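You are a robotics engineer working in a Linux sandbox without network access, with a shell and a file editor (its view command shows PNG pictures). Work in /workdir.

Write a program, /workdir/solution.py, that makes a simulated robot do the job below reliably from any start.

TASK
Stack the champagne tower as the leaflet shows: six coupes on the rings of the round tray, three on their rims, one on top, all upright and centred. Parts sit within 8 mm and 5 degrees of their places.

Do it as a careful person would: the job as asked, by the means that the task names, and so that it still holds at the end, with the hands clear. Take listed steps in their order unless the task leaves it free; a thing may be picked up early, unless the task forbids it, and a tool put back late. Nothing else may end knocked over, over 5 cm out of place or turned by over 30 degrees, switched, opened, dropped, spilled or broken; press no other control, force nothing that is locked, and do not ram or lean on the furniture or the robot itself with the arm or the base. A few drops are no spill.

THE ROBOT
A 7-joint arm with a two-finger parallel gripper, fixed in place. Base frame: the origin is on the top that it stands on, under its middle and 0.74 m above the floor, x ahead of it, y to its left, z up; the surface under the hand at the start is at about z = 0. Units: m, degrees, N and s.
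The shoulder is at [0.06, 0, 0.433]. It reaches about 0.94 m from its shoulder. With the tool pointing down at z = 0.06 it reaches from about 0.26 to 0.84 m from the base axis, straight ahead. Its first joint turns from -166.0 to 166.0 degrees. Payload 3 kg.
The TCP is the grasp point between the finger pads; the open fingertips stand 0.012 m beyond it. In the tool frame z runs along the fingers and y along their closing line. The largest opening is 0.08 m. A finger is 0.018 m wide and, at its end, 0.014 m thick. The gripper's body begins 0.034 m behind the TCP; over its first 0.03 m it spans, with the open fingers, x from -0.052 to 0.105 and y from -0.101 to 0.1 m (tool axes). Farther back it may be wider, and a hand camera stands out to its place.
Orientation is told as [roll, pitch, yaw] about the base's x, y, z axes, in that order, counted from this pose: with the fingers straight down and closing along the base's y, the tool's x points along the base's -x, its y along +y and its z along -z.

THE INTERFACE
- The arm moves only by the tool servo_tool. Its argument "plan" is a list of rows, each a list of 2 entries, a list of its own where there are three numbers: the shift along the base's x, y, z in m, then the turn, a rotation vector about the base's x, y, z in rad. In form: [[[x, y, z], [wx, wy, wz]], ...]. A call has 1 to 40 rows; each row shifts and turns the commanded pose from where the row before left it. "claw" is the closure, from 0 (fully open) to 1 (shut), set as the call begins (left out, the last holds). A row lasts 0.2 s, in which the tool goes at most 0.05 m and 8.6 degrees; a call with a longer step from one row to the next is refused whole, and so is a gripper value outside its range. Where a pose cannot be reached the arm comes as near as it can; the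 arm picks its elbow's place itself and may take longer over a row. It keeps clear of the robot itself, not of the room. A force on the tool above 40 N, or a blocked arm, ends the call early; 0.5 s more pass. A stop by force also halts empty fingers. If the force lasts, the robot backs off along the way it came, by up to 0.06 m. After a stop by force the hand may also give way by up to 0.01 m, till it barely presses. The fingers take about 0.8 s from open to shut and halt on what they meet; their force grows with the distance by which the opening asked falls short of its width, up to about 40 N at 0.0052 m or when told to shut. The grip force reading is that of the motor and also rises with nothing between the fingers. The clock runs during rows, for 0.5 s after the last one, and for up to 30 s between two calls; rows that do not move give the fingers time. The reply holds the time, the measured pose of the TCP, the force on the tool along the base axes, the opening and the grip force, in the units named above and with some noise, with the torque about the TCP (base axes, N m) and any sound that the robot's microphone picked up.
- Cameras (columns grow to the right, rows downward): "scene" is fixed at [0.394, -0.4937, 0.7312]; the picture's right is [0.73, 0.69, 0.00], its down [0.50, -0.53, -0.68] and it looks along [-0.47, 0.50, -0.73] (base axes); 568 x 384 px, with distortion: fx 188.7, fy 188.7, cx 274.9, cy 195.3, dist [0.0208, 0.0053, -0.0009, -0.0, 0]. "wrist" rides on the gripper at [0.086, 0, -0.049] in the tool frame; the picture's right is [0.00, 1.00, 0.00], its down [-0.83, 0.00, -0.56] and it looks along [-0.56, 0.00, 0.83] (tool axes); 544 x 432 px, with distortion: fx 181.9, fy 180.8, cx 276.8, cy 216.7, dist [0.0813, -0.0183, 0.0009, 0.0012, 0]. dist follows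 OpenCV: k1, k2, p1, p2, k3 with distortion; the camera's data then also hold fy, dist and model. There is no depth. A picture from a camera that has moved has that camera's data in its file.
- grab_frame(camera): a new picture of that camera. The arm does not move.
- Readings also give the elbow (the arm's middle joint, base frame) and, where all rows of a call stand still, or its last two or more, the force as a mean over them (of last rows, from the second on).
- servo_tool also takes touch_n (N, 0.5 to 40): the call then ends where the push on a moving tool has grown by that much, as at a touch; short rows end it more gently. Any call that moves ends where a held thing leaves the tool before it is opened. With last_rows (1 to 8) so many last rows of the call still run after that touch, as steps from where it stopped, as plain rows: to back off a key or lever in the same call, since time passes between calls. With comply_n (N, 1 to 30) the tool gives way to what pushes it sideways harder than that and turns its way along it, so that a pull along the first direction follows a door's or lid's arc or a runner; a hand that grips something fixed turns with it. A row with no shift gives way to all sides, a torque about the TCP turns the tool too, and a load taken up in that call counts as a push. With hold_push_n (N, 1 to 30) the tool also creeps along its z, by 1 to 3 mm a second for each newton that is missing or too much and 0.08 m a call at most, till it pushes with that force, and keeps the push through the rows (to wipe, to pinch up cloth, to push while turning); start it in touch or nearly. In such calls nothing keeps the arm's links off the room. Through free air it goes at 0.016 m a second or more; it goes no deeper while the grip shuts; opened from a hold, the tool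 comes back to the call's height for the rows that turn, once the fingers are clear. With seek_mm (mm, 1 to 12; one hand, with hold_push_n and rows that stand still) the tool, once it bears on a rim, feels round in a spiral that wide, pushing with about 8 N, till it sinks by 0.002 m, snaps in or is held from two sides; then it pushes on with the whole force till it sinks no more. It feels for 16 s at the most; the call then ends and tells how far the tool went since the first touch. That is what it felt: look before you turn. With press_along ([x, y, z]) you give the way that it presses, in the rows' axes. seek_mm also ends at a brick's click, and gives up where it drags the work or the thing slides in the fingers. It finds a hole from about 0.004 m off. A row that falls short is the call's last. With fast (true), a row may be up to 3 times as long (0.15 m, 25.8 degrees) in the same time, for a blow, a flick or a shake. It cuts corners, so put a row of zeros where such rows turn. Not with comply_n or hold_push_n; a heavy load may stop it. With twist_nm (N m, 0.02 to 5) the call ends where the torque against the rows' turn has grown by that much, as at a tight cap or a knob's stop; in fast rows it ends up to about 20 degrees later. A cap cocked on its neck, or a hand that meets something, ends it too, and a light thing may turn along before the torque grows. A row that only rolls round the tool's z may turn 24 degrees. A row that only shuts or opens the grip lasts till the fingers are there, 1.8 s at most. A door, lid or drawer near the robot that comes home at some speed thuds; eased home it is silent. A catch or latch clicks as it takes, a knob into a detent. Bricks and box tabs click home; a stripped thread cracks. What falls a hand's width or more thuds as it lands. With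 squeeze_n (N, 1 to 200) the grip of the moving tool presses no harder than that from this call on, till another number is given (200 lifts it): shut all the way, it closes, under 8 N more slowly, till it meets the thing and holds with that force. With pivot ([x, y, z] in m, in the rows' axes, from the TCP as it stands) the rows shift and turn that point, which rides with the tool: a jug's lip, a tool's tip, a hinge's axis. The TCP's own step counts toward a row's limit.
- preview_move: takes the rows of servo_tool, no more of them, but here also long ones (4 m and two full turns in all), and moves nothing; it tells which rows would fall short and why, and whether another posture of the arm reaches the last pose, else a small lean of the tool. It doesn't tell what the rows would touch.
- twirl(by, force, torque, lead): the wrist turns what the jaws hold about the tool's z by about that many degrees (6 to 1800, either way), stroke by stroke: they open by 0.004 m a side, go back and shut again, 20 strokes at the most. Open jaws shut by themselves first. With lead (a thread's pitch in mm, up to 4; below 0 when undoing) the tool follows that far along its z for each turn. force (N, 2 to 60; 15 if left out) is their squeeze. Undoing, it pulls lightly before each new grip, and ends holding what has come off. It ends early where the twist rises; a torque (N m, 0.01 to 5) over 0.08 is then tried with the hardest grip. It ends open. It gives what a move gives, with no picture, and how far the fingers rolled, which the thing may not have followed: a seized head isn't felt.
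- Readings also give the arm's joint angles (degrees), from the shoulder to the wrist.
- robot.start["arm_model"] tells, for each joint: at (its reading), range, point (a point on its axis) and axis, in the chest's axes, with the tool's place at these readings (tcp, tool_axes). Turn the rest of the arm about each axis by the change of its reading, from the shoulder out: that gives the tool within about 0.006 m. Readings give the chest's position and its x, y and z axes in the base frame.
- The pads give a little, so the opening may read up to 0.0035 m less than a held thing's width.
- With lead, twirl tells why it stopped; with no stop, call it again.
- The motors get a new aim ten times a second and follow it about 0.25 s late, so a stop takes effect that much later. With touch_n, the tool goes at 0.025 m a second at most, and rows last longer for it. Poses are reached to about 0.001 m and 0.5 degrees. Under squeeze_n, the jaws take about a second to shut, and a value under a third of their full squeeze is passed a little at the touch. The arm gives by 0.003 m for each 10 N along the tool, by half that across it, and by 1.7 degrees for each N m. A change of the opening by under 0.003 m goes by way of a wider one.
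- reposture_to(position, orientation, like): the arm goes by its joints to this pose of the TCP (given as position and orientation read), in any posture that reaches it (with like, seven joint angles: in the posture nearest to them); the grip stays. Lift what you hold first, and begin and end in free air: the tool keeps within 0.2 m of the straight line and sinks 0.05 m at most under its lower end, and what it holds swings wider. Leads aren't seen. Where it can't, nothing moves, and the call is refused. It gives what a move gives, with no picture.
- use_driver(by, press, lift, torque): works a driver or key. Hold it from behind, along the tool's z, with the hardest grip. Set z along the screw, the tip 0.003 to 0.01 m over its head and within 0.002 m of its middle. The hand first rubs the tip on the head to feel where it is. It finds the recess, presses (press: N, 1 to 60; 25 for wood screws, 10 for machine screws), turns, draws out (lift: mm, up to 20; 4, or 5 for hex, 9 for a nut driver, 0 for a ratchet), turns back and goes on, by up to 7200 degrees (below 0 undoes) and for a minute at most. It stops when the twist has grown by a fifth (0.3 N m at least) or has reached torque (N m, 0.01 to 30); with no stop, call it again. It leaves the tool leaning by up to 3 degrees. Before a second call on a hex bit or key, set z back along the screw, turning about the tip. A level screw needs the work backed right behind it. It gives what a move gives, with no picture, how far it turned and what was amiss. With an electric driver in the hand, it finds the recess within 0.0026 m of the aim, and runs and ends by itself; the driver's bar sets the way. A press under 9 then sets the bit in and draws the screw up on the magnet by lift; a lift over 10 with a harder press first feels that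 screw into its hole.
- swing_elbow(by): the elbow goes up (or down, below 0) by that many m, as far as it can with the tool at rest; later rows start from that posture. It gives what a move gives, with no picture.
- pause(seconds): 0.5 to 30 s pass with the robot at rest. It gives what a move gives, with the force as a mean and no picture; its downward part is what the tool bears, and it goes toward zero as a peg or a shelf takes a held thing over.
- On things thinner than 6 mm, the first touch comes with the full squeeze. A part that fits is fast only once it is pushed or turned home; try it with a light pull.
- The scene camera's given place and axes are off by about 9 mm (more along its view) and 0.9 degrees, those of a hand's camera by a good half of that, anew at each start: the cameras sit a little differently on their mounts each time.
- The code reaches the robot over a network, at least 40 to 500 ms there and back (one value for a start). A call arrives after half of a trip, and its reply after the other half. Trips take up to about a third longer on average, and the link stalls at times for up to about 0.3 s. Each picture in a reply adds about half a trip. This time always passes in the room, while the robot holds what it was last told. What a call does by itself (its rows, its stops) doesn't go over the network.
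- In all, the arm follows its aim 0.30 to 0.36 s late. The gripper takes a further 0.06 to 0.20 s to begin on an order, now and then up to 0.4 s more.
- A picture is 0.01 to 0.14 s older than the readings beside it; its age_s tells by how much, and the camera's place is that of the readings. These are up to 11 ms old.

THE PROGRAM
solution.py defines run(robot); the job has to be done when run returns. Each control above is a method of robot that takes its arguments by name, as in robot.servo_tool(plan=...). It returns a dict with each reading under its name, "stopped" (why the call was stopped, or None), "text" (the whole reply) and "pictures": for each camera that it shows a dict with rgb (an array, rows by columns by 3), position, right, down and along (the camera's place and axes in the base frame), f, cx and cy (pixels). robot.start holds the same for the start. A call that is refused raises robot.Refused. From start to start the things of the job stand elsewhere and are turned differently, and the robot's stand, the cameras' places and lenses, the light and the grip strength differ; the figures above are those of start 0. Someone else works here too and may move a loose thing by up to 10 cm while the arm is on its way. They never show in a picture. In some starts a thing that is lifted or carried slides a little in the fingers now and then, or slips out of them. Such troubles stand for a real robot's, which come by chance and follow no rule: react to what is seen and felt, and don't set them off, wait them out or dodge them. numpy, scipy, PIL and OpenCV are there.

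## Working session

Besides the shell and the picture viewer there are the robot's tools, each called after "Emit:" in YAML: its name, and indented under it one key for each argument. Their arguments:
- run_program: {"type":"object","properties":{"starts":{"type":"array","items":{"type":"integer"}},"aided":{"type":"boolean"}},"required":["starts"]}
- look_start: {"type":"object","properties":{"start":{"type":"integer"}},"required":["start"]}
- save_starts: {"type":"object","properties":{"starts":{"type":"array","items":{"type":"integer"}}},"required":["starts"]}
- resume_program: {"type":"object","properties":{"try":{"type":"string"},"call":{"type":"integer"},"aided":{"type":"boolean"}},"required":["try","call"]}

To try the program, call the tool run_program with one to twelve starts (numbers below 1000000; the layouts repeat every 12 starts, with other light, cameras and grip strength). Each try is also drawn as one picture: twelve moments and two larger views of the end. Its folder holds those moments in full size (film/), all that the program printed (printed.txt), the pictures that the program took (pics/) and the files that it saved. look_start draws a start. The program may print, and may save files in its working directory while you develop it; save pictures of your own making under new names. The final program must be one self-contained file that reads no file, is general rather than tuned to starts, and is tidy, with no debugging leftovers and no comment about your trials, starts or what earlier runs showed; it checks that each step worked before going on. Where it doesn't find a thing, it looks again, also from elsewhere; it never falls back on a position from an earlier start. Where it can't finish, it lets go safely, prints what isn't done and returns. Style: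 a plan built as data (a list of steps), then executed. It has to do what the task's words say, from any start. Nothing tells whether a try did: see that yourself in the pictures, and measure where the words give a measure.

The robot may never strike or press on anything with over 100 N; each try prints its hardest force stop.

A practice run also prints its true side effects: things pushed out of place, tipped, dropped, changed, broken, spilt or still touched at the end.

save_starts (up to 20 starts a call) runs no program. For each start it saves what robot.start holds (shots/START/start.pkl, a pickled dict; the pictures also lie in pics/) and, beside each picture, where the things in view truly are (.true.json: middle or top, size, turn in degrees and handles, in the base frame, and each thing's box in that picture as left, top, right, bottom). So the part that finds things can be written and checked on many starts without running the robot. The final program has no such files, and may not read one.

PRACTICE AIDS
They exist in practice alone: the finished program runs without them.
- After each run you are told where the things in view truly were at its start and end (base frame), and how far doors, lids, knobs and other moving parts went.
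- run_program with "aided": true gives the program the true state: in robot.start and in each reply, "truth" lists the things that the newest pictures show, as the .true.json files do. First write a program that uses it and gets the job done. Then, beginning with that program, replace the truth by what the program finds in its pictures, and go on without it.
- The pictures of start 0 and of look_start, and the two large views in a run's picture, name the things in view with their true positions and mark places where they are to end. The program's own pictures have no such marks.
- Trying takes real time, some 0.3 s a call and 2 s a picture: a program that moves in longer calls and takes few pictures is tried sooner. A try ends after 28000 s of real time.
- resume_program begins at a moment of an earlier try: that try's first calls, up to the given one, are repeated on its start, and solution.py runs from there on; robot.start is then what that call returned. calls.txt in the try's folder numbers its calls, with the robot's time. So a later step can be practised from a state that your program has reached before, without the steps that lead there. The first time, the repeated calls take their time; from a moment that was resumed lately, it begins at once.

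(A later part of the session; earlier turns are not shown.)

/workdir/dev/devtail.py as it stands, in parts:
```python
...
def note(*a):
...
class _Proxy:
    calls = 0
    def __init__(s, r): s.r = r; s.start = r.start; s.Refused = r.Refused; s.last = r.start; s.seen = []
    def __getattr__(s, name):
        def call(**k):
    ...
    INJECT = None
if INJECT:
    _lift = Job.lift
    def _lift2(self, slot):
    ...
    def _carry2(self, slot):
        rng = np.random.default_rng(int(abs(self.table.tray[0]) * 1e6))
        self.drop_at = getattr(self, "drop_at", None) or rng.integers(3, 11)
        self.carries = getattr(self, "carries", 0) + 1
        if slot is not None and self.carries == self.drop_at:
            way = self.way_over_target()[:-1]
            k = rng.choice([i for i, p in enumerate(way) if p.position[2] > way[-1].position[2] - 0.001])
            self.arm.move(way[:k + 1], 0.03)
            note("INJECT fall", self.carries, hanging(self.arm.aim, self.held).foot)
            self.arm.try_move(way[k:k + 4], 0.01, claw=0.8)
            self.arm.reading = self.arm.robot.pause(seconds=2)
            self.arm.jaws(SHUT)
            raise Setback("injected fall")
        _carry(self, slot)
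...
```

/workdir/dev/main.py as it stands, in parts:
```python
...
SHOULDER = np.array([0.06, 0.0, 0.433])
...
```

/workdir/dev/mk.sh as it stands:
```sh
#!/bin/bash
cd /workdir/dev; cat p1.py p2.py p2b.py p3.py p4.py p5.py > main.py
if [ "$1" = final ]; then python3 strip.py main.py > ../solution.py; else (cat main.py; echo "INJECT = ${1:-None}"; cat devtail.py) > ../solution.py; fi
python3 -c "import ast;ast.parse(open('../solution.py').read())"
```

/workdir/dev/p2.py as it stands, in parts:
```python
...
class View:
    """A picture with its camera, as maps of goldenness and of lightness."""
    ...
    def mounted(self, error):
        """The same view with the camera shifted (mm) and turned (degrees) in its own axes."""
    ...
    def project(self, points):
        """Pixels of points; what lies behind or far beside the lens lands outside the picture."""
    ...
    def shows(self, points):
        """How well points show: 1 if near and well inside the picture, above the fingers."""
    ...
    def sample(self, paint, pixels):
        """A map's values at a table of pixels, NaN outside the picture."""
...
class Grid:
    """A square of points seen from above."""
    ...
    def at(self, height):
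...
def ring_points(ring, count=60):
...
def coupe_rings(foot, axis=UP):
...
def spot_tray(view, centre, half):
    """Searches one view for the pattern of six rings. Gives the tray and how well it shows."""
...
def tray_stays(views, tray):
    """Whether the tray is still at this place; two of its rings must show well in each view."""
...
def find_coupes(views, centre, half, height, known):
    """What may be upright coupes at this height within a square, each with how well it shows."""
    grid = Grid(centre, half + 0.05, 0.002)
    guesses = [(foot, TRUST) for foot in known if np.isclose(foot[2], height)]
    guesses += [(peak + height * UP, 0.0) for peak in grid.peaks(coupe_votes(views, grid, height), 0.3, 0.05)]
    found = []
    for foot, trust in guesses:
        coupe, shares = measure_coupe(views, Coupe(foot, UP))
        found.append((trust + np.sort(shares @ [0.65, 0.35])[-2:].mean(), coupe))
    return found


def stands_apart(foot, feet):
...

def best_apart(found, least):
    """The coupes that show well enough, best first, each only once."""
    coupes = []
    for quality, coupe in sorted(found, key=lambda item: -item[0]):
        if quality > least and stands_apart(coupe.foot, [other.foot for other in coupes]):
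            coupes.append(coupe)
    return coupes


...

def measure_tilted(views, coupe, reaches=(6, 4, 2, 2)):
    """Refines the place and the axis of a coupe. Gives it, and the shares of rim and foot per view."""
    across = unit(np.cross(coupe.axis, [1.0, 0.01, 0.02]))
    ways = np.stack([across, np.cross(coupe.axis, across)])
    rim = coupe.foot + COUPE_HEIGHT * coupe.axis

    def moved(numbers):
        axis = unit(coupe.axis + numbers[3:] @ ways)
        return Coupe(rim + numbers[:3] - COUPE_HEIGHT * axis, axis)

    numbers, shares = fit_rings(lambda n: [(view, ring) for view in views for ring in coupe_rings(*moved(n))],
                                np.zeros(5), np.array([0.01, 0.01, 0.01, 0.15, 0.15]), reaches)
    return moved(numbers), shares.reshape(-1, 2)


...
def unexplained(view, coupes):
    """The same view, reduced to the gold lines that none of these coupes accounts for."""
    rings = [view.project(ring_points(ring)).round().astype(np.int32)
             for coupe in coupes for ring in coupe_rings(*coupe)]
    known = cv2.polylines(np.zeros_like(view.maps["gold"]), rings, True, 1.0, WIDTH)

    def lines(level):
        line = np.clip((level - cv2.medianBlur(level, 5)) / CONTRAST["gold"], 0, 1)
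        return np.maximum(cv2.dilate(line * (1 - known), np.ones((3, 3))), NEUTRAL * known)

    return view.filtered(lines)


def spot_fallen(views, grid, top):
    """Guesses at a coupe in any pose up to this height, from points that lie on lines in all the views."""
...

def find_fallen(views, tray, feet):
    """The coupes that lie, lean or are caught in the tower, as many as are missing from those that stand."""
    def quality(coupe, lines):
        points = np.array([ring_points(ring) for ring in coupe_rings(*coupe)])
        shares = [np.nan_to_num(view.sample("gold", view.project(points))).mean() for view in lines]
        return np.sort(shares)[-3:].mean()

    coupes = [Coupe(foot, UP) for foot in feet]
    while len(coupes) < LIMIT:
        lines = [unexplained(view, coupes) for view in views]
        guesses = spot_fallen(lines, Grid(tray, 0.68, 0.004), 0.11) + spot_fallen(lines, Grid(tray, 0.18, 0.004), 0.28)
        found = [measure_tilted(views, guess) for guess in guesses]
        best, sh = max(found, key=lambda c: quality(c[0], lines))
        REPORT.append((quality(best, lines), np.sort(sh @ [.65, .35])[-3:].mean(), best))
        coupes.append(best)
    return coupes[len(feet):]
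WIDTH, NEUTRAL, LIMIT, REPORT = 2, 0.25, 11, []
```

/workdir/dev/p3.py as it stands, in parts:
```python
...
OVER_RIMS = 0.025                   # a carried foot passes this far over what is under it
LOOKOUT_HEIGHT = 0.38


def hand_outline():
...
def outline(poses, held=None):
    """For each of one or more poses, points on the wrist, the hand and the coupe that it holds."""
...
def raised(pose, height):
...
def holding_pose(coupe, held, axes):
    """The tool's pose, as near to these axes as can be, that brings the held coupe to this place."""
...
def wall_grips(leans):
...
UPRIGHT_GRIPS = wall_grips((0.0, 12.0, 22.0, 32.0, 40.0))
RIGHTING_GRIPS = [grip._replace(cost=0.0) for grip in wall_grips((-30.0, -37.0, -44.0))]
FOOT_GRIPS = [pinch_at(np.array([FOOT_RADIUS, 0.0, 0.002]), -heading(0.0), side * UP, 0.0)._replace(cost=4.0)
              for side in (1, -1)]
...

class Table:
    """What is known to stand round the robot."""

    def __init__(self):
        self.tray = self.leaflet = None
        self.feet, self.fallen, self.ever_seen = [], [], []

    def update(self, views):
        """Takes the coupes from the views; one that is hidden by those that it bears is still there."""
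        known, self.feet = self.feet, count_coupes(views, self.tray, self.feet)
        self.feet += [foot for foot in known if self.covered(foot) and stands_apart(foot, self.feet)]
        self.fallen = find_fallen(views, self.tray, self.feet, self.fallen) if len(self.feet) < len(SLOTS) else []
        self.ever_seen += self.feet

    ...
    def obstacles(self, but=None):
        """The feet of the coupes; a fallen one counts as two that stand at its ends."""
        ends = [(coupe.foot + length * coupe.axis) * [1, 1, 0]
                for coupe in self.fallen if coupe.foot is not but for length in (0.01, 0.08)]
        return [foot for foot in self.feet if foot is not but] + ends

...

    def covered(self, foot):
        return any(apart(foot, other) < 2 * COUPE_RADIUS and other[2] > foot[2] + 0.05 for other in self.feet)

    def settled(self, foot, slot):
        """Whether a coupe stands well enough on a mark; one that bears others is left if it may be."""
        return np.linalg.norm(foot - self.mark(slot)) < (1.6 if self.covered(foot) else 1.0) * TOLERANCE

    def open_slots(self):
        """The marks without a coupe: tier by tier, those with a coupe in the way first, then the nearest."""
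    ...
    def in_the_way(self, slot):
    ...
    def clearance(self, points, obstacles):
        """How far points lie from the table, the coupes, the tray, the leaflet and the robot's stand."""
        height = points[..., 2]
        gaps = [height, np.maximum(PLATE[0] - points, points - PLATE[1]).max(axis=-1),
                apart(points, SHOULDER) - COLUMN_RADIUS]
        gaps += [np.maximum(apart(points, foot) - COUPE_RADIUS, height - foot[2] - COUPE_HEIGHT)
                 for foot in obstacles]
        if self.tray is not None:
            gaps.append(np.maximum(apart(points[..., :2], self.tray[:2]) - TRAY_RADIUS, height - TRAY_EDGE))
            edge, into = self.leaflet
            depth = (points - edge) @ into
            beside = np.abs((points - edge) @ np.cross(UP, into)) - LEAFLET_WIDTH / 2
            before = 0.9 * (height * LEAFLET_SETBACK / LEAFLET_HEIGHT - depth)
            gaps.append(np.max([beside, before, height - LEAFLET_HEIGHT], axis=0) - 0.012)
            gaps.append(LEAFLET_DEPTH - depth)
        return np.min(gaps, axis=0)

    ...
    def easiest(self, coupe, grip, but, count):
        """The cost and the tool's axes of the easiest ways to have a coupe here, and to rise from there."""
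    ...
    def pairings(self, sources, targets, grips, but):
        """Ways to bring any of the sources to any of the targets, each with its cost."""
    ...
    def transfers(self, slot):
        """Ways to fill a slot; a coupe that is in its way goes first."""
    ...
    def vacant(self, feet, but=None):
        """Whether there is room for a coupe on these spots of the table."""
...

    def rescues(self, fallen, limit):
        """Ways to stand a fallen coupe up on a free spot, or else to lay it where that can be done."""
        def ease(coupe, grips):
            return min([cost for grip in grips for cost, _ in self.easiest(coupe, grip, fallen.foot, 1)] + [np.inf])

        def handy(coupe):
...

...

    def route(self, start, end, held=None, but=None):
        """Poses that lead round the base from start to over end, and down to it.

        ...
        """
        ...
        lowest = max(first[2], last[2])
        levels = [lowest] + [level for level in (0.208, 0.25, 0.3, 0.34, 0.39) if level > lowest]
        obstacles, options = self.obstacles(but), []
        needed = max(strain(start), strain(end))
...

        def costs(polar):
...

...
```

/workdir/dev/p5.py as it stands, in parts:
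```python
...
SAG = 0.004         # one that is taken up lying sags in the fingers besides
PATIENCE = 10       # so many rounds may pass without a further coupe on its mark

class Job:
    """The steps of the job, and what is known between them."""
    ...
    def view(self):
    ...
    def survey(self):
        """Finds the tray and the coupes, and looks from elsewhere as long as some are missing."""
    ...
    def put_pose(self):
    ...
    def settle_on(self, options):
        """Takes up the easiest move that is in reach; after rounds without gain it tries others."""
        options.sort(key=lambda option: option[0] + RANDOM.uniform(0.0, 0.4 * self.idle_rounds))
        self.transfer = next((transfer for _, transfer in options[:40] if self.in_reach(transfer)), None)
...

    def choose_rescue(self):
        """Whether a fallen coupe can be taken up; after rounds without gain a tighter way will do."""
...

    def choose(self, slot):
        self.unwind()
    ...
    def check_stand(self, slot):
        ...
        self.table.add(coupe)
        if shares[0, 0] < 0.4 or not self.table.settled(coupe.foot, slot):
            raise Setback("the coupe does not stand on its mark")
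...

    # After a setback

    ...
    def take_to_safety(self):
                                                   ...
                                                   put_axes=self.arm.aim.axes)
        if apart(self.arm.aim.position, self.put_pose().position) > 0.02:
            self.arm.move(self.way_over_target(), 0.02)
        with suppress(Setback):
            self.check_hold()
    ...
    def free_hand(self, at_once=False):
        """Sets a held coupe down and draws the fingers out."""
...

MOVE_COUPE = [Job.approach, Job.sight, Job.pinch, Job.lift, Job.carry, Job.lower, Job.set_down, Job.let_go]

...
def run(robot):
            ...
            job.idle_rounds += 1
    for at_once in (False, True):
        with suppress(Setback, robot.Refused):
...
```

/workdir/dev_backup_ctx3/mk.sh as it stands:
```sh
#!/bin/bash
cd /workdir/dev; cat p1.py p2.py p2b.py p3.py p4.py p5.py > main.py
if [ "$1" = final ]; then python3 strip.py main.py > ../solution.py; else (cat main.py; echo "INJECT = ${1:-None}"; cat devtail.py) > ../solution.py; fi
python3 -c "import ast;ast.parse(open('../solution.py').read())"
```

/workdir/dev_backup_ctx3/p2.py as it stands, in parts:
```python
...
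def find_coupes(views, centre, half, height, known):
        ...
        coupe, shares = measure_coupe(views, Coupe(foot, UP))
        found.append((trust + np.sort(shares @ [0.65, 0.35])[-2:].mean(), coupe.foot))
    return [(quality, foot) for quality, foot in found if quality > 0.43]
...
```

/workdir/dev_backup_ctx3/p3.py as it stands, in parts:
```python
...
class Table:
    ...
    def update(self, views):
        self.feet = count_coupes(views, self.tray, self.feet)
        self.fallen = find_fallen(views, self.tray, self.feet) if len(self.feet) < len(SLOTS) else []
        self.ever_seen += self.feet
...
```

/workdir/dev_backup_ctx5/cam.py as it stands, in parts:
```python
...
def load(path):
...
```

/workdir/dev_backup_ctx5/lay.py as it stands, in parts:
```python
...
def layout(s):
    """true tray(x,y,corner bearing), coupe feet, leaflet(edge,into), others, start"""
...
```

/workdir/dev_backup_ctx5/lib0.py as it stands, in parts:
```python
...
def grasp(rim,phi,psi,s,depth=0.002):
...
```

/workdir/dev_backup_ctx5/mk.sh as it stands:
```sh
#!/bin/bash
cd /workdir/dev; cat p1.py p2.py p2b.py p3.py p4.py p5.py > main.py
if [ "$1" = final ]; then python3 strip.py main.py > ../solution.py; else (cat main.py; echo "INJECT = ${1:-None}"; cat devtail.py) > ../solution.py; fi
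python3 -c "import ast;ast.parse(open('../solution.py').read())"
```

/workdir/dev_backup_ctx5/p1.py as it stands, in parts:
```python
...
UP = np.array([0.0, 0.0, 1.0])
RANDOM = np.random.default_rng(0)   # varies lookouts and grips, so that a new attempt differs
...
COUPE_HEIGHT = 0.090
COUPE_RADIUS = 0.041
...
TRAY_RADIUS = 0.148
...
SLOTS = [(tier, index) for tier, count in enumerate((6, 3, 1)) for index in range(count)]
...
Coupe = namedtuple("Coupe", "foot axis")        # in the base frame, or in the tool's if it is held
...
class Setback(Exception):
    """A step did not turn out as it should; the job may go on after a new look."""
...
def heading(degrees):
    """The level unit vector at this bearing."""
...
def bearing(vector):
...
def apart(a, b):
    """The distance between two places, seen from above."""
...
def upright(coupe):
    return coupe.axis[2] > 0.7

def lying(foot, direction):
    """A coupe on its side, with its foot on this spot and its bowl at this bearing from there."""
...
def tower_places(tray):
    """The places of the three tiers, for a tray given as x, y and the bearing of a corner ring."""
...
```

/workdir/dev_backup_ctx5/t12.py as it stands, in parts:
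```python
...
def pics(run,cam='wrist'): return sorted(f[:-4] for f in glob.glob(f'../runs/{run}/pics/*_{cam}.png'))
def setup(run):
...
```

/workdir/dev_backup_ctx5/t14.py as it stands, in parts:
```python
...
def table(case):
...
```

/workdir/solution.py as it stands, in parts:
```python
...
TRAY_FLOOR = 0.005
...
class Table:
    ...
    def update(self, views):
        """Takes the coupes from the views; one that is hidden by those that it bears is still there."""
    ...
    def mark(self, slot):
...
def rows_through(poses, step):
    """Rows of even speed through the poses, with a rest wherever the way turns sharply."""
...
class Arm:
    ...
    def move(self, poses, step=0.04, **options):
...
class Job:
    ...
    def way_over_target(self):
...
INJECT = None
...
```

```bash
cd /workdir/dev && python3 - <<'E'
t=open('p2.py').read()
t=t.replace("rings, True, 1.0, WIDTH)","rings, True, 1.0, 3)").replace("NEUTRAL * known","0.15 * known")
t=t[:t.index("def find_fallen(")]+'''def find_fallen(views, tray, feet):
    """The coupes that lie, lean or are caught in the tower, as many as are missing from those that stand."""
    def judged(guess, lines):
        coupe, shares = measure_tilted(views, guess)
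        points = np.array([ring_points(ring) for ring in coupe_rings(*coupe)])
        fresh = [np.nan_to_num(view.sample("gold", view.project(points))).mean() for view in lines]
        return min(np.sort(shares @ [0.65, 0.35])[-3:].mean(), np.sort(fresh)[-3:].mean()), coupe

    coupes = [Coupe(foot, UP) for foot in feet]
    while len(coupes) < len(SLOTS):
        lines = [unexplained(view, coupes) for view in views]
        guesses = spot_fallen(lines, Grid(tray, 0.68, 0.004), 0.11) + spot_fallen(lines, Grid(tray, 0.18, 0.004), 0.28)
        quality, coupe = max((judged(guess, lines) for guess in guesses), key=lambda item: item[0])
        note("fallen", quality, coupe.foot + 0.045 * coupe.axis, bearing(coupe.axis), np.degrees(np.arccos(coupe.axis[2])))
        if quality < 0.43:
            break
        coupes.append(coupe)
    return [coupe for coupe in coupes[len(feet):] if not upright(coupe) or coupe.foot[2] > 0.02]
'''
old=t[t.index("def best_apart("):t.index("def measure_tilted(")]
new='''def best_apart(found):
    """The feet of the coupes that show well enough, best first, each only once."""
    feet = []
    for quality, foot in sorted(found, key=lambda item: -item[0]):
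        if quality > 0.43 and stands_apart(foot, feet):
            feet.append(foot)
    return feet


def count_coupes(views, tray, known):
    """The feet of the coupes on the table, on the tray and on each other; ten at the most."""
    middle = np.append(tray[:2], 0.0)
    found = [item for item in find_coupes(views, tray, 0.6, 0.0, known) if apart(item[1], middle) > TRAY_RADIUS]
    for marks, near, within in zip(tower_places(tray), ([middle], *tower_places(tray)[1:]), (TRAY_RADIUS, 0.02, 0.02)):
        tier = [item for item in find_coupes(views, tray, TRAY_RADIUS, marks[0, 2], known)
                if apart(item[1], near).min() <= within]
        found += tier
        if len(best_apart(tier)) < 2:
            break
    note("count", [round(q, 2) for q, f in sorted(found, key=lambda item: -item[0]) if any(f is g for g in best_apart(found))])
    return best_apart(found)[:len(SLOTS)]


'''
t=t.replace(old,new)
t=t.replace('''"""What may be upright coupes at this height within a square, each with how well it shows."""''','''"""The feet of what may be upright coupes at this height within a square, with how well each shows."""''')
t=t.replace("found.append((trust + np.sort(shares @ [0.65, 0.35])[-2:].mean(), coupe))","found.append((trust + np.sort(shares @ [0.65, 0.35])[-2:].mean(), coupe.foot))")
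open('p2.py','w').write(t)

t=open('p1.py').read()
t=t.replace("return coupe.axis[2] > 0.7","return coupe.axis[2] > 0.97")
open('p1.py','w').write(t)

t=open('p3.py').read()
t=t.replace("find_fallen(views, self.tray, self.feet, self.fallen) if len(self.feet) < len(SLOTS) else []","find_fallen(views, self.tray, self.feet)")
t=t.replace('''ends = [(coupe.foot + length * coupe.axis) * [1, 1, 0]
''','''ends = [coupe.foot + length * coupe.axis - 0.035 * UP
''')
t=t.replace('''    def covered(self, foot):
        return any(apart(foot, other) < 2 * COUPE_RADIUS and other[2] > foot[2] + 0.05 for other in self.feet)
''','''    def covered(self, foot):
        return any(bears(foot, other) for other in self.obstacles())

    def uppermost(self, foot):
        """The coupe that has to go first if this one is to be moved: itself, or one over it."""
        return next((self.uppermost(other) for other in self.feet if bears(foot, other)), foot)
''')
t=t.replace('''class Table:''','''def bears(foot, other):
    return apart(foot, other) < 2 * COUPE_RADIUS and other[2] > foot[2] + 0.05


class Table:''')
t=t.replace("wall_grips((-30.0, -37.0, -44.0))]","wall_grips((0.0, -30.0, -37.0, -44.0))]")
old=t[t.index("    def rescues(self"):t.index("    def route(self")]
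new='''    def free_spots(self, foot):
        """The spots to which a coupe could be moved, the near ones mostly first."""
        spots = Grid(self.tray, 0.5, 0.04).at(0.0).reshape(-1, 3)
        spots = spots[self.vacant(spots, foot)]
        return spots[np.argsort(apart(spots, foot) + RANDOM.uniform(0.0, 0.4, len(spots)))]

    def best_grasp(self, coupe, grips, but):
        """The cost and the tool's pose of the easiest way to have a coupe here with any of the grips."""
        grasps = [(cost, holding_pose(coupe, grip.held, axes))
                  for grip in grips for cost, axes in self.easiest(coupe, grip, but, 1)]
        return min(grasps, key=lambda grasp: grasp[0], default=(np.inf, None))

    def rescues(self, fallen):
        """Ways to stand a fallen coupe up on a free spot, or else to lay it where that can be done."""
        def handy(coupe):
            ends = np.array([coupe.foot, coupe.foot + COUPE_HEIGHT * coupe.axis])
            return (self.vacant(ends, fallen.foot).all()
                    and self.best_grasp(coupe, RIGHTING_GRIPS[3::4], fallen.foot)[0] < 1.5)

        spots = self.free_spots(fallen.foot)
        options = self.pairings([fallen], [Coupe(spot, UP) for spot in spots[:40]], RIGHTING_GRIPS, fallen.foot)
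        if self.best_grasp(fallen, FOOT_GRIPS, fallen.foot)[0] < TIGHT:
            laid = [lying(spot - COUPE_HEIGHT / 2 * heading(angle), angle)
                    for spot in spots[:80] for angle in RANDOM.uniform(0.0, 36.0) + np.arange(0.0, 360.0, 36.0)]
            options += self.pairings([fallen], list(filter(handy, laid)), FOOT_GRIPS, fallen.foot)
        return options

    def hemming_in(self, fallen):
        """The coupe that is most in the way of taking up a fallen one, in a list; empty if none is."""
        bare = copy.copy(self)
        bare.feet = []
        cost, pose = bare.best_grasp(fallen, RIGHTING_GRIPS + FOOT_GRIPS, fallen.foot)
        if cost > ROOMY:
            return []
        gaps = [(gap_to(foot, outline(pose)).min(), index) for index, foot in enumerate(self.feet)]
        return [self.feet[index] for gap, index in sorted(gaps)[:1] if gap < 0.014]

    def clearings(self):
        """Ways to set aside a coupe that stands on one that is off its mark, or that hems in a fallen one."""
        hindering = [foot for slot in self.open_slots() for foot in self.in_the_way(slot) if self.covered(foot)]
        hindering += [foot for coupe in self.fallen for foot in self.hemming_in(coupe)]
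        options = []
        for foot in map(self.uppermost, hindering):
            targets = [Coupe(spot, UP) for spot in self.free_spots(foot)
                       if all(apart(spot, coupe.foot) > 0.25 for coupe in self.fallen)]
            if not self.covered(foot):
                options += self.pairings([Coupe(foot, UP)], targets[:20], UPRIGHT_GRIPS, foot)
        return options

'''
t=t.replace(old,new)
t=t.replace('''        gaps += [np.maximum(apart(points, foot) - COUPE_RADIUS, height - foot[2] - COUPE_HEIGHT)
                 for foot in obstacles]
''','''        gaps += [gap_to(foot, points) for foot in obstacles]
''')
t=t.replace('''def bears(''','''def gap_to(foot, points):
    """How far points lie from a coupe and from all that is under it."""
    return np.maximum(apart(points, foot) - COUPE_RADIUS, points[..., 2] - foot[2] - COUPE_HEIGHT)


def bears(''',1)
t=t.replace('''LOOKOUT_HEIGHT = 0.38
''','''LOOKOUT_HEIGHT = 0.38
ROOMY, TIGHT = 4.5, 9.0             # costs of a rescue: up to which it is done at once, and at all
''')
open('p3.py','w').write(t)

t=open('p5.py').read()
old=t[t.index("    def choose_rescue(self"):t.index("    def choose(self")]
new='''    def choose_repair(self):
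        """Whether there is a fallen coupe to take up, or a coupe that has to make way."""
        rescues = [option for coupe in self.table.fallen for option in self.table.rescues(coupe)]
        roomy, tight = ([(cost, transfer) for cost, transfer in rescues if cost - transfer.grip.cost < limit]
                        for limit in (ROOMY, TIGHT))
        return self.settle_on(roomy) or self.settle_on(self.table.clearings()) or self.settle_on(tight)

'''
t=t.replace(old,new)
t=t.replace("RANDOM.uniform(0.0, 0.4 * self.idle_rounds)","RANDOM.uniform(0.0, min(0.4 * self.idle_rounds, 2.0))")
t=t.replace("PATIENCE = 10 ","PATIENCE = 12 ")
old=t[t.index("        if shares[0, 0] < 0.4 or not self.table.settled"):t.index("    # After a setback")]
new='''        if shares[0, 0] < 0.4 or (slot and not self.table.settled(coupe.foot, slot)):
            raise Setback("the coupe is not where it should be")
        if slot and slot[0] == 0 and not tray_stays([view], self.table.tray):
            raise Setback("the tray may have been moved")

'''
t=t.replace(old,new)
t=t[:t.index("MOVE_COUPE = [")]+'''MOVE_COUPE = [Job.approach, Job.sight, Job.pinch, Job.lift, Job.carry, Job.lower, Job.set_down, Job.let_go,
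              Job.check_stand]


def build_plan(slots, repair):
    """The steps of a round: one repair, or else all that is left, each tier inspected before the next."""
    if repair:
        return [(step, None) for step in MOVE_COUPE]
    plan = []
    for slot, following in zip(slots, slots[1:] + [None]):
        plan += [(step, slot) for step in [Job.choose] + MOVE_COUPE]
        if following is None or following[0] != slot[0]:
            plan.append((Job.inspect, slot))
    return plan


def run(robot):
    job = Job(robot)
    while job.idle_rounds < PATIENCE:
        try:
            job.free_hand()
            job.survey()
            for step, slot in build_plan(job.table.open_slots(), job.choose_repair()):
                step(job, slot)
            if not job.table.open_slots():
                print("The tower stands.")
                return
        except (Setback, robot.Refused) as reason:
            note("SETBACK", reason, job.arm.reading["position"], job.arm.reading["width"])
            print("Setback:", str(reason)[:80])
        job.idle_rounds += 1
'''+t[t.index("    for at_once in (False, True):"):]
open('p5.py','w').write(t)
E
./mk.sh "(100,)"; cat > t24.py <<'E'
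from t12 import *
from multiprocessing import Pool
def work(d):
    run, call, grp, truth, tray, feet = d
    P = pics(run)[1:]; m = pickle.load(open(f'cache_{run}.pkl', 'rb'))[1]
    V = [View(load(P[i])).mounted(m) for i in grp[:int(sys.argv[1])]]; R=[]; main.note=lambda *a:R.append(a); main.SLOTS=list(range(11))
    find_fallen(V,tray,feet)
    return '%s v%d: ' % (run[1:3] + '/' + run[9:], len(V))+' '.join('%.2f d%.0f'%(r[1],1000*np.linalg.norm(r[2]-truth[:3])) for r in R)
if __name__ == '__main__':
    D = pickle.load(open('strays.pkl', 'rb')); seen = {}
    D = [d for d in D if seen.setdefault((d[0], tuple(d[3][:2].round(1))), d[1]) == d[1] and (len(d[5])==9)]
    with Pool(2) as p: R=p.map(work, D,1)
    print(' | '.join(R))
E
OMP_NUM_THREADS=1 timeout 280 python3 t24.py 12;  OMP_NUM_THREADS=1 timeout 280 python3 t24.py 4
```

```text
18/0 v8: 0.57 d3 0.32 d377 | 18/10 v4: 0.58 d1 0.16 d360 | 18/5 v4: 0.61 d2 0.19 d390 | 18/7 v4: 0.64 d2 0.19 d280 | 18/8 v12: 0.50 d3 0.21 d1292 | 18/8 v4: 0.54 d1 0.17 d334 | 21/1 v4: 0.71 d1 0.30 d161 | 21/12 v4: 0.68 d2 0.39 d238 | 21/4 v4: 0.74 d2 0.31 d248 | 21/4 v4: 0.96 d2 0.24 d325 | 21/5 v4: 0.81 d2 0.32 d881 | 21/5 v4: 0.74 d1 0.27 d244 | 22/50 v4: 0.82 d1 0.29 d341 | 22/50 v4: 0.79 d1 0.25 d198 | 22/53 v4: 0.76 d2 0.34 d376 | 22/53 v4: 0.86 d1 0.23 d367 | 22/54 v8: 0.48 d1 0.19 d430 | 22/56 v4: 0.72 d3 0.38 d167 | 22/56 v4: 0.74 d2 0.37 d244 | 22/57 v12: 0.64 d1 0.30 d52
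18/0 v4: 0.42 d4 | 18/10 v4: 0.58 d1 0.16 d360 | 18/5 v4: 0.61 d2 0.19 d390 | 18/7 v4: 0.64 d2 0.19 d280 | 18/8 v4: 0.49 d4 0.17 d240 | 18/8 v4: 0.54 d1 0.17 d334 | 21/1 v4: 0.71 d1 0.30 d161 | 21/12 v4: 0.68 d2 0.39 d238 | 21/4 v4: 0.74 d2 0.31 d248 | 21/4 v4: 0.96 d2 0.24 d325 | 21/5 v4: 0.81 d2 0.32 d881 | 21/5 v4: 0.74 d1 0.27 d244 | 22/50 v4: 0.82 d1 0.29 d341 | 22/50 v4: 0.79 d1 0.25 d198 | 22/53 v4: 0.76 d2 0.34 d376 | 22/53 v4: 0.86 d1 0.23 d367 | 22/54 v4: 0.40 d1 | 22/56 v4: 0.72 d3 0.38 d167 | 22/56 v4: 0.74 d2 0.37 d244 | 22/57 v4: 0.61 d1 0.29 d89
```

```bash
cd /workdir/dev && python3 - <<'E'
t=open('p2.py').read()
old=t[t.index("def count_coupes("):t.index("    note(\"count\"")]
new='''def count_coupes(views, tray, known):
    """The feet of the coupes on the table, on the tray and on each other; ten at the most."""
    middle = np.append(tray[:2], 0.0)
    found = [item for item in find_coupes(views, tray, 0.6, 0.0, known) if apart(item[1], middle) > TRAY_RADIUS]
    areas = [(middle + [TRAY_FLOOR * UP], TRAY_RADIUS)] + [(marks, 0.02) for marks in tower_places(tray)[1:]]
    for places, within in areas:
        tier = [item for item in find_coupes(views, tray, TRAY_RADIUS, places[0, 2], known)
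                if apart(item[1], places).min() <= within]
        found += tier
        if len(best_apart(tier)) < 2:
            break
'''
t=t.replace(old,new)
open('p2.py','w').write(t)
t=open('devtail.py').read()
t=t.replace("s.last = r.start; s.seen = []\n","""s.last = r.start; s.seen = []; s.fix()
    def fix(s):
        if "wrist" not in s.start.get("pictures", {}): s.start = dict(s.start, pictures=s.r.grab_frame(camera="wrist")["pictures"])
""")
open('devtail.py','w').write(t)
E
./mk.sh && python3 -c "
import importlib.util
s=importlib.util.spec_from_file_location('s','/workdir/solution.py');m=importlib.util.module_from_spec(s);s.loader.exec_module(m);print('import ok')"
cat > t25.py <<'E'
from t12 import *
from lay import layout
D=pickle.load(open('strays.pkl','rb'))
for run,call in (('022_start54','#187'),('022_start54','#253'),('022_start56','#248'),('022_start56','#275'),('022_start57','#224'),('021_start1','#181'),('021_start12','#234')):
    d=[d for d in D if d[0]==run and d[1]==call]
    if not d: continue
    _,_,grp,truth,tray,feet=d[0]; s=int(run.split('start')[1])%12
    tr,f0,leaf,_,_=layout(s); leaf=leaf or layout(2)[2]
    P=pics(run)[1:]; m=pickle.load(open(f'cache_{run}.pkl','rb'))[1]; V=[View(load(P[i])).mounted(m) for i in grp]
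    T=Table(); T.tray,T.leaflet,T.ever_seen=tray,leaf,list(f0); T.feet=feet; t=time.time(); T.update(V); t1=time.time()
    R=[o for c in T.fallen for o in T.rescues(c)]; t2=time.time(); C=T.clearings()
    b=min(R,key=lambda o:o[0]-o[1].grip.cost,default=None); c=min(C,key=lambda o:o[0],default=None)
    print(run,len(T.feet),len(T.fallen),'rescue',b and (round(b[0],1),b[1].grip.cost),'clear',c and (round(c[0],1),c[1].source.foot,c[1].target.foot),'%.0f %.0f %.0f'%(t1-t,t2-t1,time.time()-t2))
E
python3 t25.py; grep -nE "^(19[5-9]|16[6-9]|23[5-8])\b" ../runs/022_start57/calls.txt | head -5 | cut -c1-150
```

```text
import ok
022_start54 9 1 rescue (np.float64(46.7), 0.0) clear (np.float64(1.2), array([ 0.372, -0.363,  0.005]), array([ 0.677, -0.368,  0.   ])) 17 2 1
022_start56 9 1 rescue (np.float64(5.2), 4.0) clear (np.float64(0.9), array([0.582, 0.134, 0.095]), array([ 0.474, -0.103,  0.   ])) 11 4 1
022_start56 9 1 rescue (np.float64(4.1), 4.0) clear (np.float64(0.9), array([0.58 , 0.131, 0.095]), array([ 0.474, -0.103,  0.   ])) 11 4 1
022_start57 9 1 rescue (np.float64(6.7), 4.0) clear (np.float64(0.7), array([ 0.456, -0.254,  0.095]), array([ 0.676, -0.244,  0.   ])) 26 4 1
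021_start1 9 1 rescue (np.float64(8.0), 0.0) clear (np.float64(0.7), array([ 0.476, -0.213,  0.005]), array([ 0.656, -0.091,  0.   ])) 10 2 1
021_start12 9 1 rescue (np.float64(2.1), 0.0) clear (np.float64(0.4), array([ 0.226, -0.374,  0.   ]), array([ 0.359, -0.379,  0.   ])) 11 3 2
166:166 257.9 s servo_tool
167:167 259.4 s swing_elbow
168:168 259.6 s grab_frame
169:169 261.0 s servo_tool
195:195 301.7 s servo_tool
```

```bash
cd /workdir/dev && cat >> devtail.py <<'E'
try:
    SEED
    _init = Table.__init__
    def _init2(self):
        _init(self); self.ever_seen = [np.array(p + (0.0,)) for p in SEED]
    Table.__init__ = _init2
except NameError:
    pass
E
./mk.sh "None; SEED=[(0.667,-0.207),(0.692,-0.426),(0.819,-0.203),(0.824,-0.403),(0.239,-0.429),(0.09,-0.253),(0.12,-0.381)]" && python3 -c "
import importlib.util
s=importlib.util.spec_from_file_location('s','/workdir/solution.py');m=importlib.util.module_from_spec(s);s.loader.exec_module(m);print('import ok', len(m.Table().ever_seen))"
```

```text
import ok 7
```

Emit:
resume_program:
  try: "022_start57"
  call: 198
  aided: true

```text
start 57: the program ran to its end; ended at 634 s after 166 calls; force stops 0; side effects: none; picture: runs/023_start57/film.png
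truly, at the start (base frame, m): tower tray middle [0.457, -0.305, 0.008], turned 179.0 degrees; champagne coupe middle [0.667, -0.207, 0.045], turned -175.0 degrees; champagne coupe middle [0.68, -0.32, 0.045], turned 170.0 degrees; champagne coupe middle [0.692, -0.426, 0.045], turned 179.0 degrees; champagne coupe middle [0.819, -0.203, 0.045], turned -172.0 degrees; champagne coupe middle [0.824, -0.403, 0.045], turned -169.0 degrees; champagne coupe middle [0.236, -0.217, 0.045], turned 175.0 degrees; champagne coupe middle [0.233, -0.329, 0.045], turned 180.0 degrees; champagne coupe middle [0.239, -0.429, 0.045], turned -180.0 degrees; champagne coupe middle [0.09, -0.253, 0.045], turned 155.0 degrees; champagne coupe middle [0.12, -0.381, 0.045], turned -148.0 degrees
truly, at the end (base frame, m): tower tray middle [0.457, -0.305, 0.008], turned 179.0 degrees; champagne coupe middle [0.457, -0.206, 0.05], turned 178.0 degrees; champagne coupe middle [0.499, -0.281, 0.05], turned 131.0 degrees; champagne coupe middle [0.461, -0.354, 0.05], turned -129.0 degrees; champagne coupe middle [0.542, -0.354, 0.05], turned 99.0 degrees; champagne coupe middle [0.824, -0.403, 0.045], turned -169.0 degrees; champagne coupe middle [0.457, -0.254, 0.14], turned 138.0 degrees; champagne coupe middle [0.366, -0.354, 0.05], turned 142.0 degrees; champagne coupe middle [0.414, -0.279, 0.05], turned -159.0 degrees; champagne coupe middle [0.09, -0.253, 0.045], turned 155.0 degrees; champagne coupe middle [0.423, -0.354, 0.103], turned -100.0 degrees
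Setback: the tray is not to be seen
Setback: the tray is not to be seen
Setback: the tray is not to be seen
Setback: the tray is not to be seen
Setback: the tray is not to be seen
Setback: the tray is not to be seen
Setback: the tray is not to be seen
Setback: the tray is not to be seen
Setback: the tray is not to be seen
Setback: the tray is not to be seen
Setback: the tray is not to be seen
Setback: the tray is not to be seen
Not done: no coupe stands well at these places (tier, number): [(0, 0), (0, 1), (0, 2), (0, 3), (0, 4), (0, 5), (1, 0), (1, 1), (1, 2), (2, 0)]
```

Emit:
resume_program:
  try: "022_start54"
  call: 169
  aided: true

```text
start 54: the program ran to its end; ended at 621 s after 166 calls; force stops 0; side effects: none; picture: runs/024_start54/film.png
truly, at the start (base frame, m): tower tray middle [0.458, -0.308, 0.008], turned -178.0 degrees; champagne coupe middle [0.686, -0.183, 0.045], turned -171.0 degrees; champagne coupe middle [0.681, -0.324, 0.045], turned -166.0 degrees; champagne coupe middle [0.677, -0.428, 0.045], turned -177.0 degrees; champagne coupe middle [0.829, -0.2, 0.045], turned 162.0 degrees; champagne coupe middle [0.846, -0.326, 0.045], turned 171.0 degrees; champagne coupe middle [0.227, -0.221, 0.045], turned 177.0 degrees; champagne coupe middle [0.246, -0.329, 0.045], turned 179.0 degrees; champagne coupe middle [0.245, -0.429, 0.045], turned -179.0 degrees; champagne coupe middle [0.1, -0.261, 0.045], turned -168.0 degrees; champagne coupe middle [0.094, -0.384, 0.045], turned -164.0 degrees; leaflet middle [0.46, -0.582, 0.133], turned 180.0 degrees
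truly, at the end (base frame, m): tower tray middle [0.458, -0.308, 0.008], turned -178.0 degrees; champagne coupe middle [0.414, -0.286, 0.05], turned 167.0 degrees; champagne coupe middle [0.455, -0.209, 0.05], turned -174.0 degrees; champagne coupe middle [0.499, -0.283, 0.05], turned 130.0 degrees; champagne coupe middle [0.829, -0.2, 0.045], turned 162.0 degrees; champagne coupe middle [0.846, -0.326, 0.045], turned 171.0 degrees; champagne coupe middle [0.227, -0.221, 0.045], turned 177.0 degrees; champagne coupe middle [0.263, -0.383, 0.036], turned 176.0 degrees; champagne coupe middle [0.377, -0.362, 0.05], turned 149.0 degrees; champagne coupe middle [0.1, -0.261, 0.045], turned -168.0 degrees; champagne coupe middle [0.094, -0.384, 0.045], turned -164.0 degrees
Setback: the tray is not to be seen
Setback: the tray is not to be seen
Setback: the tray is not to be seen
Setback: the tray is not to be seen
Setback: the tray is not to be seen
Setback: the tray is not to be seen
Setback: the tray is not to be seen
Setback: the tray is not to be seen
Setback: the tray is not to be seen
Setback: the tray is not to be seen
Setback: the tray is not to be seen
Setback: the tray is not to be seen
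Not done: no coupe stands well at these places (tier, number): [(0, 0), (0, 1), (0, 2), (0, 3), (0, 4), (0, 5), (1, 0), (1, 1), (1, 2), (2, 0)]
```

```bash
cd /workdir/dev && cat > t26.py <<'E'
from t12 import *
for run in ('023_start57','024_start54'):
    S=pics(run,'scene'); W=pics(run)
    print(run,len(S),len(W))
    print(spot_tray(View(load(S[-1])),np.array([0.3,0.0]),0.75))
    for p,a in zip(W[-5:],(0,-45,45,-90,90)): print(a,spot_tray(View(load(p)),SHOULDER+0.45*heading(a),0.35))
E
python3 t26.py; grep -h "^#[0-9]* search" ../runs/019*/log.txt ../runs/022*/log.txt | awk '{print $1,$NF}' | tr '\n' ' '
```

```text
023_start57 12 61
(array([ 0.462, -0.306, 90.   ]), np.float32(0.27846304))
0 (array([ 0.448, -0.299, 87.   ]), np.float32(0.25759742))
-45 (array([ 0.46 , -0.293, 87.   ]), np.float32(0.23904307))
45 (array([  0.538,   0.565, 105.   ]), np.float32(0.04692492))
-90 (array([ 0.316, -0.269, 72.   ]), np.float32(0.105892725))
90 (array([-0.194,  0.61 , 90.   ]), np.float32(0.07681755))
024_start54 12 61
(array([ 0.432, -0.354, 90.   ]), np.float32(0.28364015))
0 (array([ 0.499, -0.251, 87.   ]), np.float32(0.18102486))
-45 (array([ 0.448, -0.317, 90.   ]), np.float32(0.24198894))
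45 (array([ 0.646,  0.505, 78.   ]), np.float32(0.031760275))
-90 (array([ 0.346, -0.284, 51.   ]), np.float32(0.099806525))
90 (array([-0.197,  0.253, 30.   ]), np.float32(0.049572308))
#1 0.6503 #1 0.6424 #1 0.6742 #1 0.674 #1 0.4354 #1 0.578 #1 0.5566 #1 0.6693 #1 0.7001 #1 0.6595 #1 0.6043 #1 0.5784 #1 0.7213 #1 0.6818 #1 0.6812 #1 0.6759 #1 0.4397 #1 0.6218 #1 0.5023 #1 0.6517 #1 0.6842 #1 0.6701 #1 0.5556 #1 0.6647 
```

```bash
cd /workdir/dev && python3 - <<'E'
t=open('devtail.py').read()
t=t[:t.index("try:\n    SEED")]+'''try:
    SEED
    _init = Job.__init__
    def _init2(self, robot):
        _init(self, robot); T = self.table
        T.ever_seen, T.tray, self.mount, T.leaflet = list(np.array(SEED[0])), np.array(SEED[1]), np.array(SEED[2]), tuple(np.array(SEED[3]))
        T.feet = [T.mark(s) for s in SLOTS[:7]]
    Job.__init__ = _init2
except NameError:
    pass
'''
open('devtail.py','w').write(t)
open('seed.py','w').write('''from t12 import *
from lay import layout
run=sys.argv[1]; tray,V=setup(run); m=pickle.load(open(f"cache_{run}.pkl","rb"))[1]
_,f,leaf,_,_=layout(int(run.split("start")[1])%12); leaf=leaf or layout(2)[2]
print("None; SEED=",[np.round(x,5).tolist() for x in (f,tray,m,leaf)])
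''')
E
./mk.sh "$(python3 seed.py 022_start57)" && python3 -c "
import importlib.util
s=importlib.util.spec_from_file_location('s','/workdir/solution.py');m=importlib.util.module_from_spec(s);s.loader.exec_module(m);print('import ok', m.SEED[1:])"
```

```text
import ok [[0.45586, -0.30409, 89.32685], [-4.48904, 4.24054, 6.27557, -0.13998, -0.49897, -0.23021], [[0.46, -0.4855, 0.0], [-0.0, -1.0, 0.0]]]
```

Emit:
resume_program:
  try: "022_start57"
  call: 198
  aided: true

```text
start 57: the program ran to its end; ended at 652 s after 194 calls; force stops 0; side effects: none; picture: runs/025_start57/film.png
truly, at the start (base frame, m): tower tray middle [0.457, -0.305, 0.008], turned 179.0 degrees; champagne coupe middle [0.667, -0.207, 0.045], turned -175.0 degrees; champagne coupe middle [0.68, -0.32, 0.045], turned 170.0 degrees; champagne coupe middle [0.692, -0.426, 0.045], turned 179.0 degrees; champagne coupe middle [0.819, -0.203, 0.045], turned -172.0 degrees; champagne coupe middle [0.824, -0.403, 0.045], turned -169.0 degrees; champagne coupe middle [0.236, -0.217, 0.045], turned 175.0 degrees; champagne coupe middle [0.233, -0.329, 0.045], turned 180.0 degrees; champagne coupe middle [0.239, -0.429, 0.045], turned -180.0 degrees; champagne coupe middle [0.09, -0.253, 0.045], turned 155.0 degrees; champagne coupe middle [0.12, -0.381, 0.045], turned -148.0 degrees
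truly, at the end (base frame, m): tower tray middle [0.457, -0.305, 0.008], turned 179.0 degrees; champagne coupe middle [0.457, -0.206, 0.05], turned 178.0 degrees; champagne coupe middle [0.499, -0.281, 0.05], turned 131.0 degrees; champagne coupe middle [0.46, -0.352, 0.05], turned -128.0 degrees; champagne coupe middle [0.542, -0.354, 0.05], turned 99.0 degrees; champagne coupe middle [0.456, -0.305, 0.23], turned 62.0 degrees; champagne coupe middle [0.457, -0.254, 0.14], turned 138.0 degrees; champagne coupe middle [0.37, -0.352, 0.05], turned 149.0 degrees; champagne coupe middle [0.414, -0.279, 0.05], turned -159.0 degrees; champagne coupe middle [0.498, -0.33, 0.14], turned -138.0 degrees; champagne coupe middle [0.412, -0.329, 0.14], turned -135.0 degrees; leaflet middle [0.46, -0.582, 0.133], turned 180.0 degrees
Setback: the coupe is not where it should be
The tower stands.
```

```bash
cd /workdir && grep -E "SETBACK|refuge|NEW (champagne coupe|tower)|TEXT|fallen|CHOOSE|survey|sight|stand|hold" runs/025_start57/log.txt | grep -v "swing_elbow out of reach" | cut -c1-200 | head -44 | tail -32; cd dev; python3 - <<'E'
t=open('devtail.py').read()
old=t[t.index("        self.drop_at = getattr"):t.index("            way = self.way_over_target()[:-1]\n            k = rng")]
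new='''        self.drop_at = getattr(self, "drop_at", None) or rng.integers(INJECT[1], 11)
        self.carries = getattr(self, "carries", 0) + 1
        if slot is not None and self.carries in (self.drop_at, self.drop_at + INJECT[2]):
'''
t=t.replace(old,new).replace("if INJECT:\n    _lift","if INJECT and 100 not in INJECT:\n    _lift").replace("if INJECT:\n    _bite","if INJECT and 100 not in INJECT:\n    _bite")
open('devtail.py','w').write(t)
E
./mk.sh "(100,6,99)" && python3 -c "
import importlib.util
s=importlib.util.spec_from_file_location('s','/workdir/solution.py');m=importlib.util.module_from_spec(s);s.loader.exec_module(m);print('import ok')"
```

```text
#10 survey 9 ((1 1) (1 2) (2 0)) ([-0.2 2.4] [-5.8 -1.6] [1.9 0.3] [4.5 0.7] [1.4 0.1] [-0.7 1.2] [0.1 1.9])
#11 CHOOSE (0 6.488 [ 0.3787 -0.3526 0.0941] [ 0.203 -0.2749 0.031 ] 4 [ 0.5 -48.2 0.1 10.3 2.8 -41.8] [ 0.3 -62.1 0.1 7. 25.1 18.2]) 38
#13 sight ([ 0.3801 -0.3558 0.0941] [0.9839 0.0166 0.1777]) [ 0.0014 -0.0032 0. ] [[0.6833 0.8 ]]
#19 hold [ 0.4248 -0.356 0.1264] tilt 80.13 slid [-1.9 6.7] moved 6.975 [[0.5167 1. ]] 0.004
#21 hold [ 0.2349 -0.2437 0.1822] tilt 83.82 slid [-1.9 5.2] moved 1.523 [[0.4667 1. ]] 0.004
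#23 hold [ 0.2349 -0.2439 0.0763] tilt 83.83 slid [-2.5 6.6] moved 0.8584 [[0.5 0.9833]] 0.004
#26 hold [ 0.2358 -0.2448 0.0476] tilt 83.88 slid [-2. 5.4] moved 1.256 [[0.5 0.9]] 0.004
#31  NEW champagne coupe (0.202 -0.217 0.036) 84
#31 stand [ 0.203 -0.2749 0.031 ] [-0.0022 -0.0035 0. ] [[0.05 0.4 ]]
#31 SETBACK the coupe is not where it should be (0.215 -0.301 0.1042) 0.0221
#40 fallen 0.8911 [ 0.2023 -0.216 0.0357] 47.17 83.91
#40 survey 9 ((0 1) (1 1) (1 2) (2 0)) ([-0.3 1.9] [ 2.2 -0.5] [4.1 1.2] [0.2 0.5] [-1.3 0.5] [-0.2 1.5])
#41 CHOOSE (0 2.888 [ 0.1718 -0.2489 0.0309] [ 0.2359 -0.3241 0. ] 0 [ 0.2 -48.3 0.1 41.5 23.6 132.6] [ 0.3 -65.9 0.1 -13.8 -43.2 146.4]) 87
#44 sight ([ 0.1714 -0.2489 0.0309] [0.6762 0.729 0.1061]) [-0.0004 -0. 0. ] [[1. 0.65]]
#50 hold [ 0.2018 -0.2149 0.0638] tilt 83.57 slid [-0. -2.4] moved 1.487 [[0.8333 0.9667]] 0.0051
#52 hold [ 0.2125 -0.2322 0.0581] tilt 69.84 slid [ 0.4 -2.8] moved 0.6073 [[0.8667 1. ]] 0.0051
#54 hold [ 0.2345 -0.3254 0.0698] tilt 0.9498 slid [-0. -2.4] moved 0.4019 [[0.8 0.9833]] 0.0051
#56 hold [ 0.2353 -0.3243 0.0566] tilt 0.3057 slid [ 0.4 -2.2] moved 0.3904 [[0.8333 0.95 ]] 0.0051
#61 stand [ 0.2359 -0.3241 0. ] [ 0.0011 -0. 0. ] [[0.9333 0.7 ]]
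#72 survey 10 ((0 1) (1 1) (1 2) (2 0)) ([-0.8 1.5] [ 2.2 -0.8] [3.7 1.6] [ 0.1 -0.5] [-1.1 0.3] [-0.1 1.5])
#73 CHOOSE (0 0.1793 [ 0.3651 -0.354 0.005 ] [ 0.37 -0.3523 0.005 ] 0 [ 0.5 -53.9 0.1 10. 0. 8.9] [ 0.5 -53.2 0.1 10. 0. 15.7]) 60
#75 sight ([ 0.3663 -0.3538 0.005 ] [0. 0. 1.]) [0.0012 0.0002 0. ] [[0.9333 0.8 ]]
#81 hold [ 0.365 -0.3535 0.0804] tilt 0.3362 slid [ 0.6902 -0.5885] moved 0.3299 [[0.85 0.9 ]] 0.0041
#83 hold [ 0.3693 -0.353 0.1668] tilt 0.6174 slid [0.4839 0.0281] moved 0.3614 [[0.8 0.8833]] 0.0041
#85 hold [ 0.3695 -0.3528 0.0908] tilt 0.1013 slid [ 0.7527 -0.4366] moved 0.2218 [[0.8167 0.8833]] 0.0041
#88 hold [ 0.3713 -0.3529 0.0618] tilt 0.3104 slid [ 0.9214 -0.5156] moved 0.6941 [[0.85 0.95]] 0.0041
#93 stand [ 0.37 -0.3523 0.005 ] [0.0001 0.0007 0. ] [[1. 0.75]]
#101 survey 10 ((1 1) (1 2) (2 0)) ([-0.9 2.1] [-2.8 -0.3] [ 2. -0.3] [3.7 1.5] [0. 0.4] [-1.5 0.7] [-0.4 1.9])
#102 CHOOSE (0 0.7746 [ 0.2367 -0.324 0. ] [ 0.4123 -0.3286 0.095 ] 0.2304 [ 0.4 -67.4 0.1 10.2 11.8 0.9] [ 0.5 -47.5 0.2 10.2 11.8 -11.5]) 180
#104 sight ([ 0.2381 -0.324 0. ] [0. 0. 1.]) [ 0.0014 -0.0001 0. ] [[0.8333 0.45 ]]
#111 hold [ 0.237 -0.3227 0.0752] tilt 0.7873 slid [-0.8303 -0.9489] moved 1.559 [[0.8167 0.6333]] 0.0041
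#113 hold [ 0.314 -0.2662 0.0754] tilt 0.2646 slid [-0.5142 -0.7291] moved 0.5237 [[0.8 0.7333]] 0.0041
import ok
```

```bash
cd /workdir/dev && python3 - <<'E'
t=open('p3.py').read()
t=t.replace('''        levels = [lowest] + [level for level in (0.208, 0.25, 0.3, 0.34, 0.39) if level > lowest]
''','''        far = apart(start.position, end.position) > 0.025 or np.abs(last - first)[3:].max() > 20.0
        levels = [lowest] + [level for level in (0.208, 0.25, 0.3, 0.34, 0.39) if level > lowest and far]
''')
open('p3.py','w').write(t)
t=open('p5.py').read()
t=t.replace('''        if apart(self.arm.aim.position, self.put_pose().position) > 0.02:
            self.arm.move(self.way_over_target(), 0.02)
''','''        self.arm.move(self.way_over_target(), 0.02)
''')
open('p5.py','w').write(t)
E
./mk.sh "(100,6,99)" && python3 -c "
import importlib.util
s=importlib.util.spec_from_file_location('s','/workdir/solution.py');m=importlib.util.module_from_spec(s);s.loader.exec_module(m);print('import ok')"; python3 t4.py 0 1 | cut -c1-120; python3 - <<'E'
import sys; sys.path.insert(0,'/workdir/dev')
import os; os.chdir('/workdir/dev')
from t14 import *
tray,feet,leaf,oth,st=layout(1)
T=Table(); T.tray,T.leaflet=tray,leaf; T.ever_seen=list(feet); T.feet=[T.mark(s) for s in SLOTS[:6]]; T.feet[1]=T.feet[1]+[-.006,0,0]
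slot=T.open_slots()[0]; c,t=min(T.transfers(slot),key=lambda o:o[0])
a=holding_pose(t.source,t.grip.held,t.pick_axes);b=holding_pose(t.target,t.grip.held,t.put_axes)
r=T.route(raised(a,.03),raised(b,OVER_RIMS),t.grip.held,t.source.foot); print(slot,c,np.ptp([p.position for p in r],axis=0), len(rows_through([raised(a,.03)]+r[:-1],0.03)))
E
```

```text
import ok
0 5.0/40/0.12/100% 2.7/22/0.25/92% 1.6/22/0.21/88% 0.7/12/0.21/88% 1.2/0/0.21/84% 1.1/0/0.21/92% 2.6/32/0.21/0% 1.3/12/0
1 0.4/0/0.12/100% 0.9/0/0.21/92% 0.8/0/0.21/88% 0.8/0/0.21/92% 1.0/0/0.21/76% 0.8/0/0.21/80% 1.3/0/0.21/42% 1.6/0/0.25/5
(0, 1) 0.021785141110137782 [0. 0. 0.] 2
```

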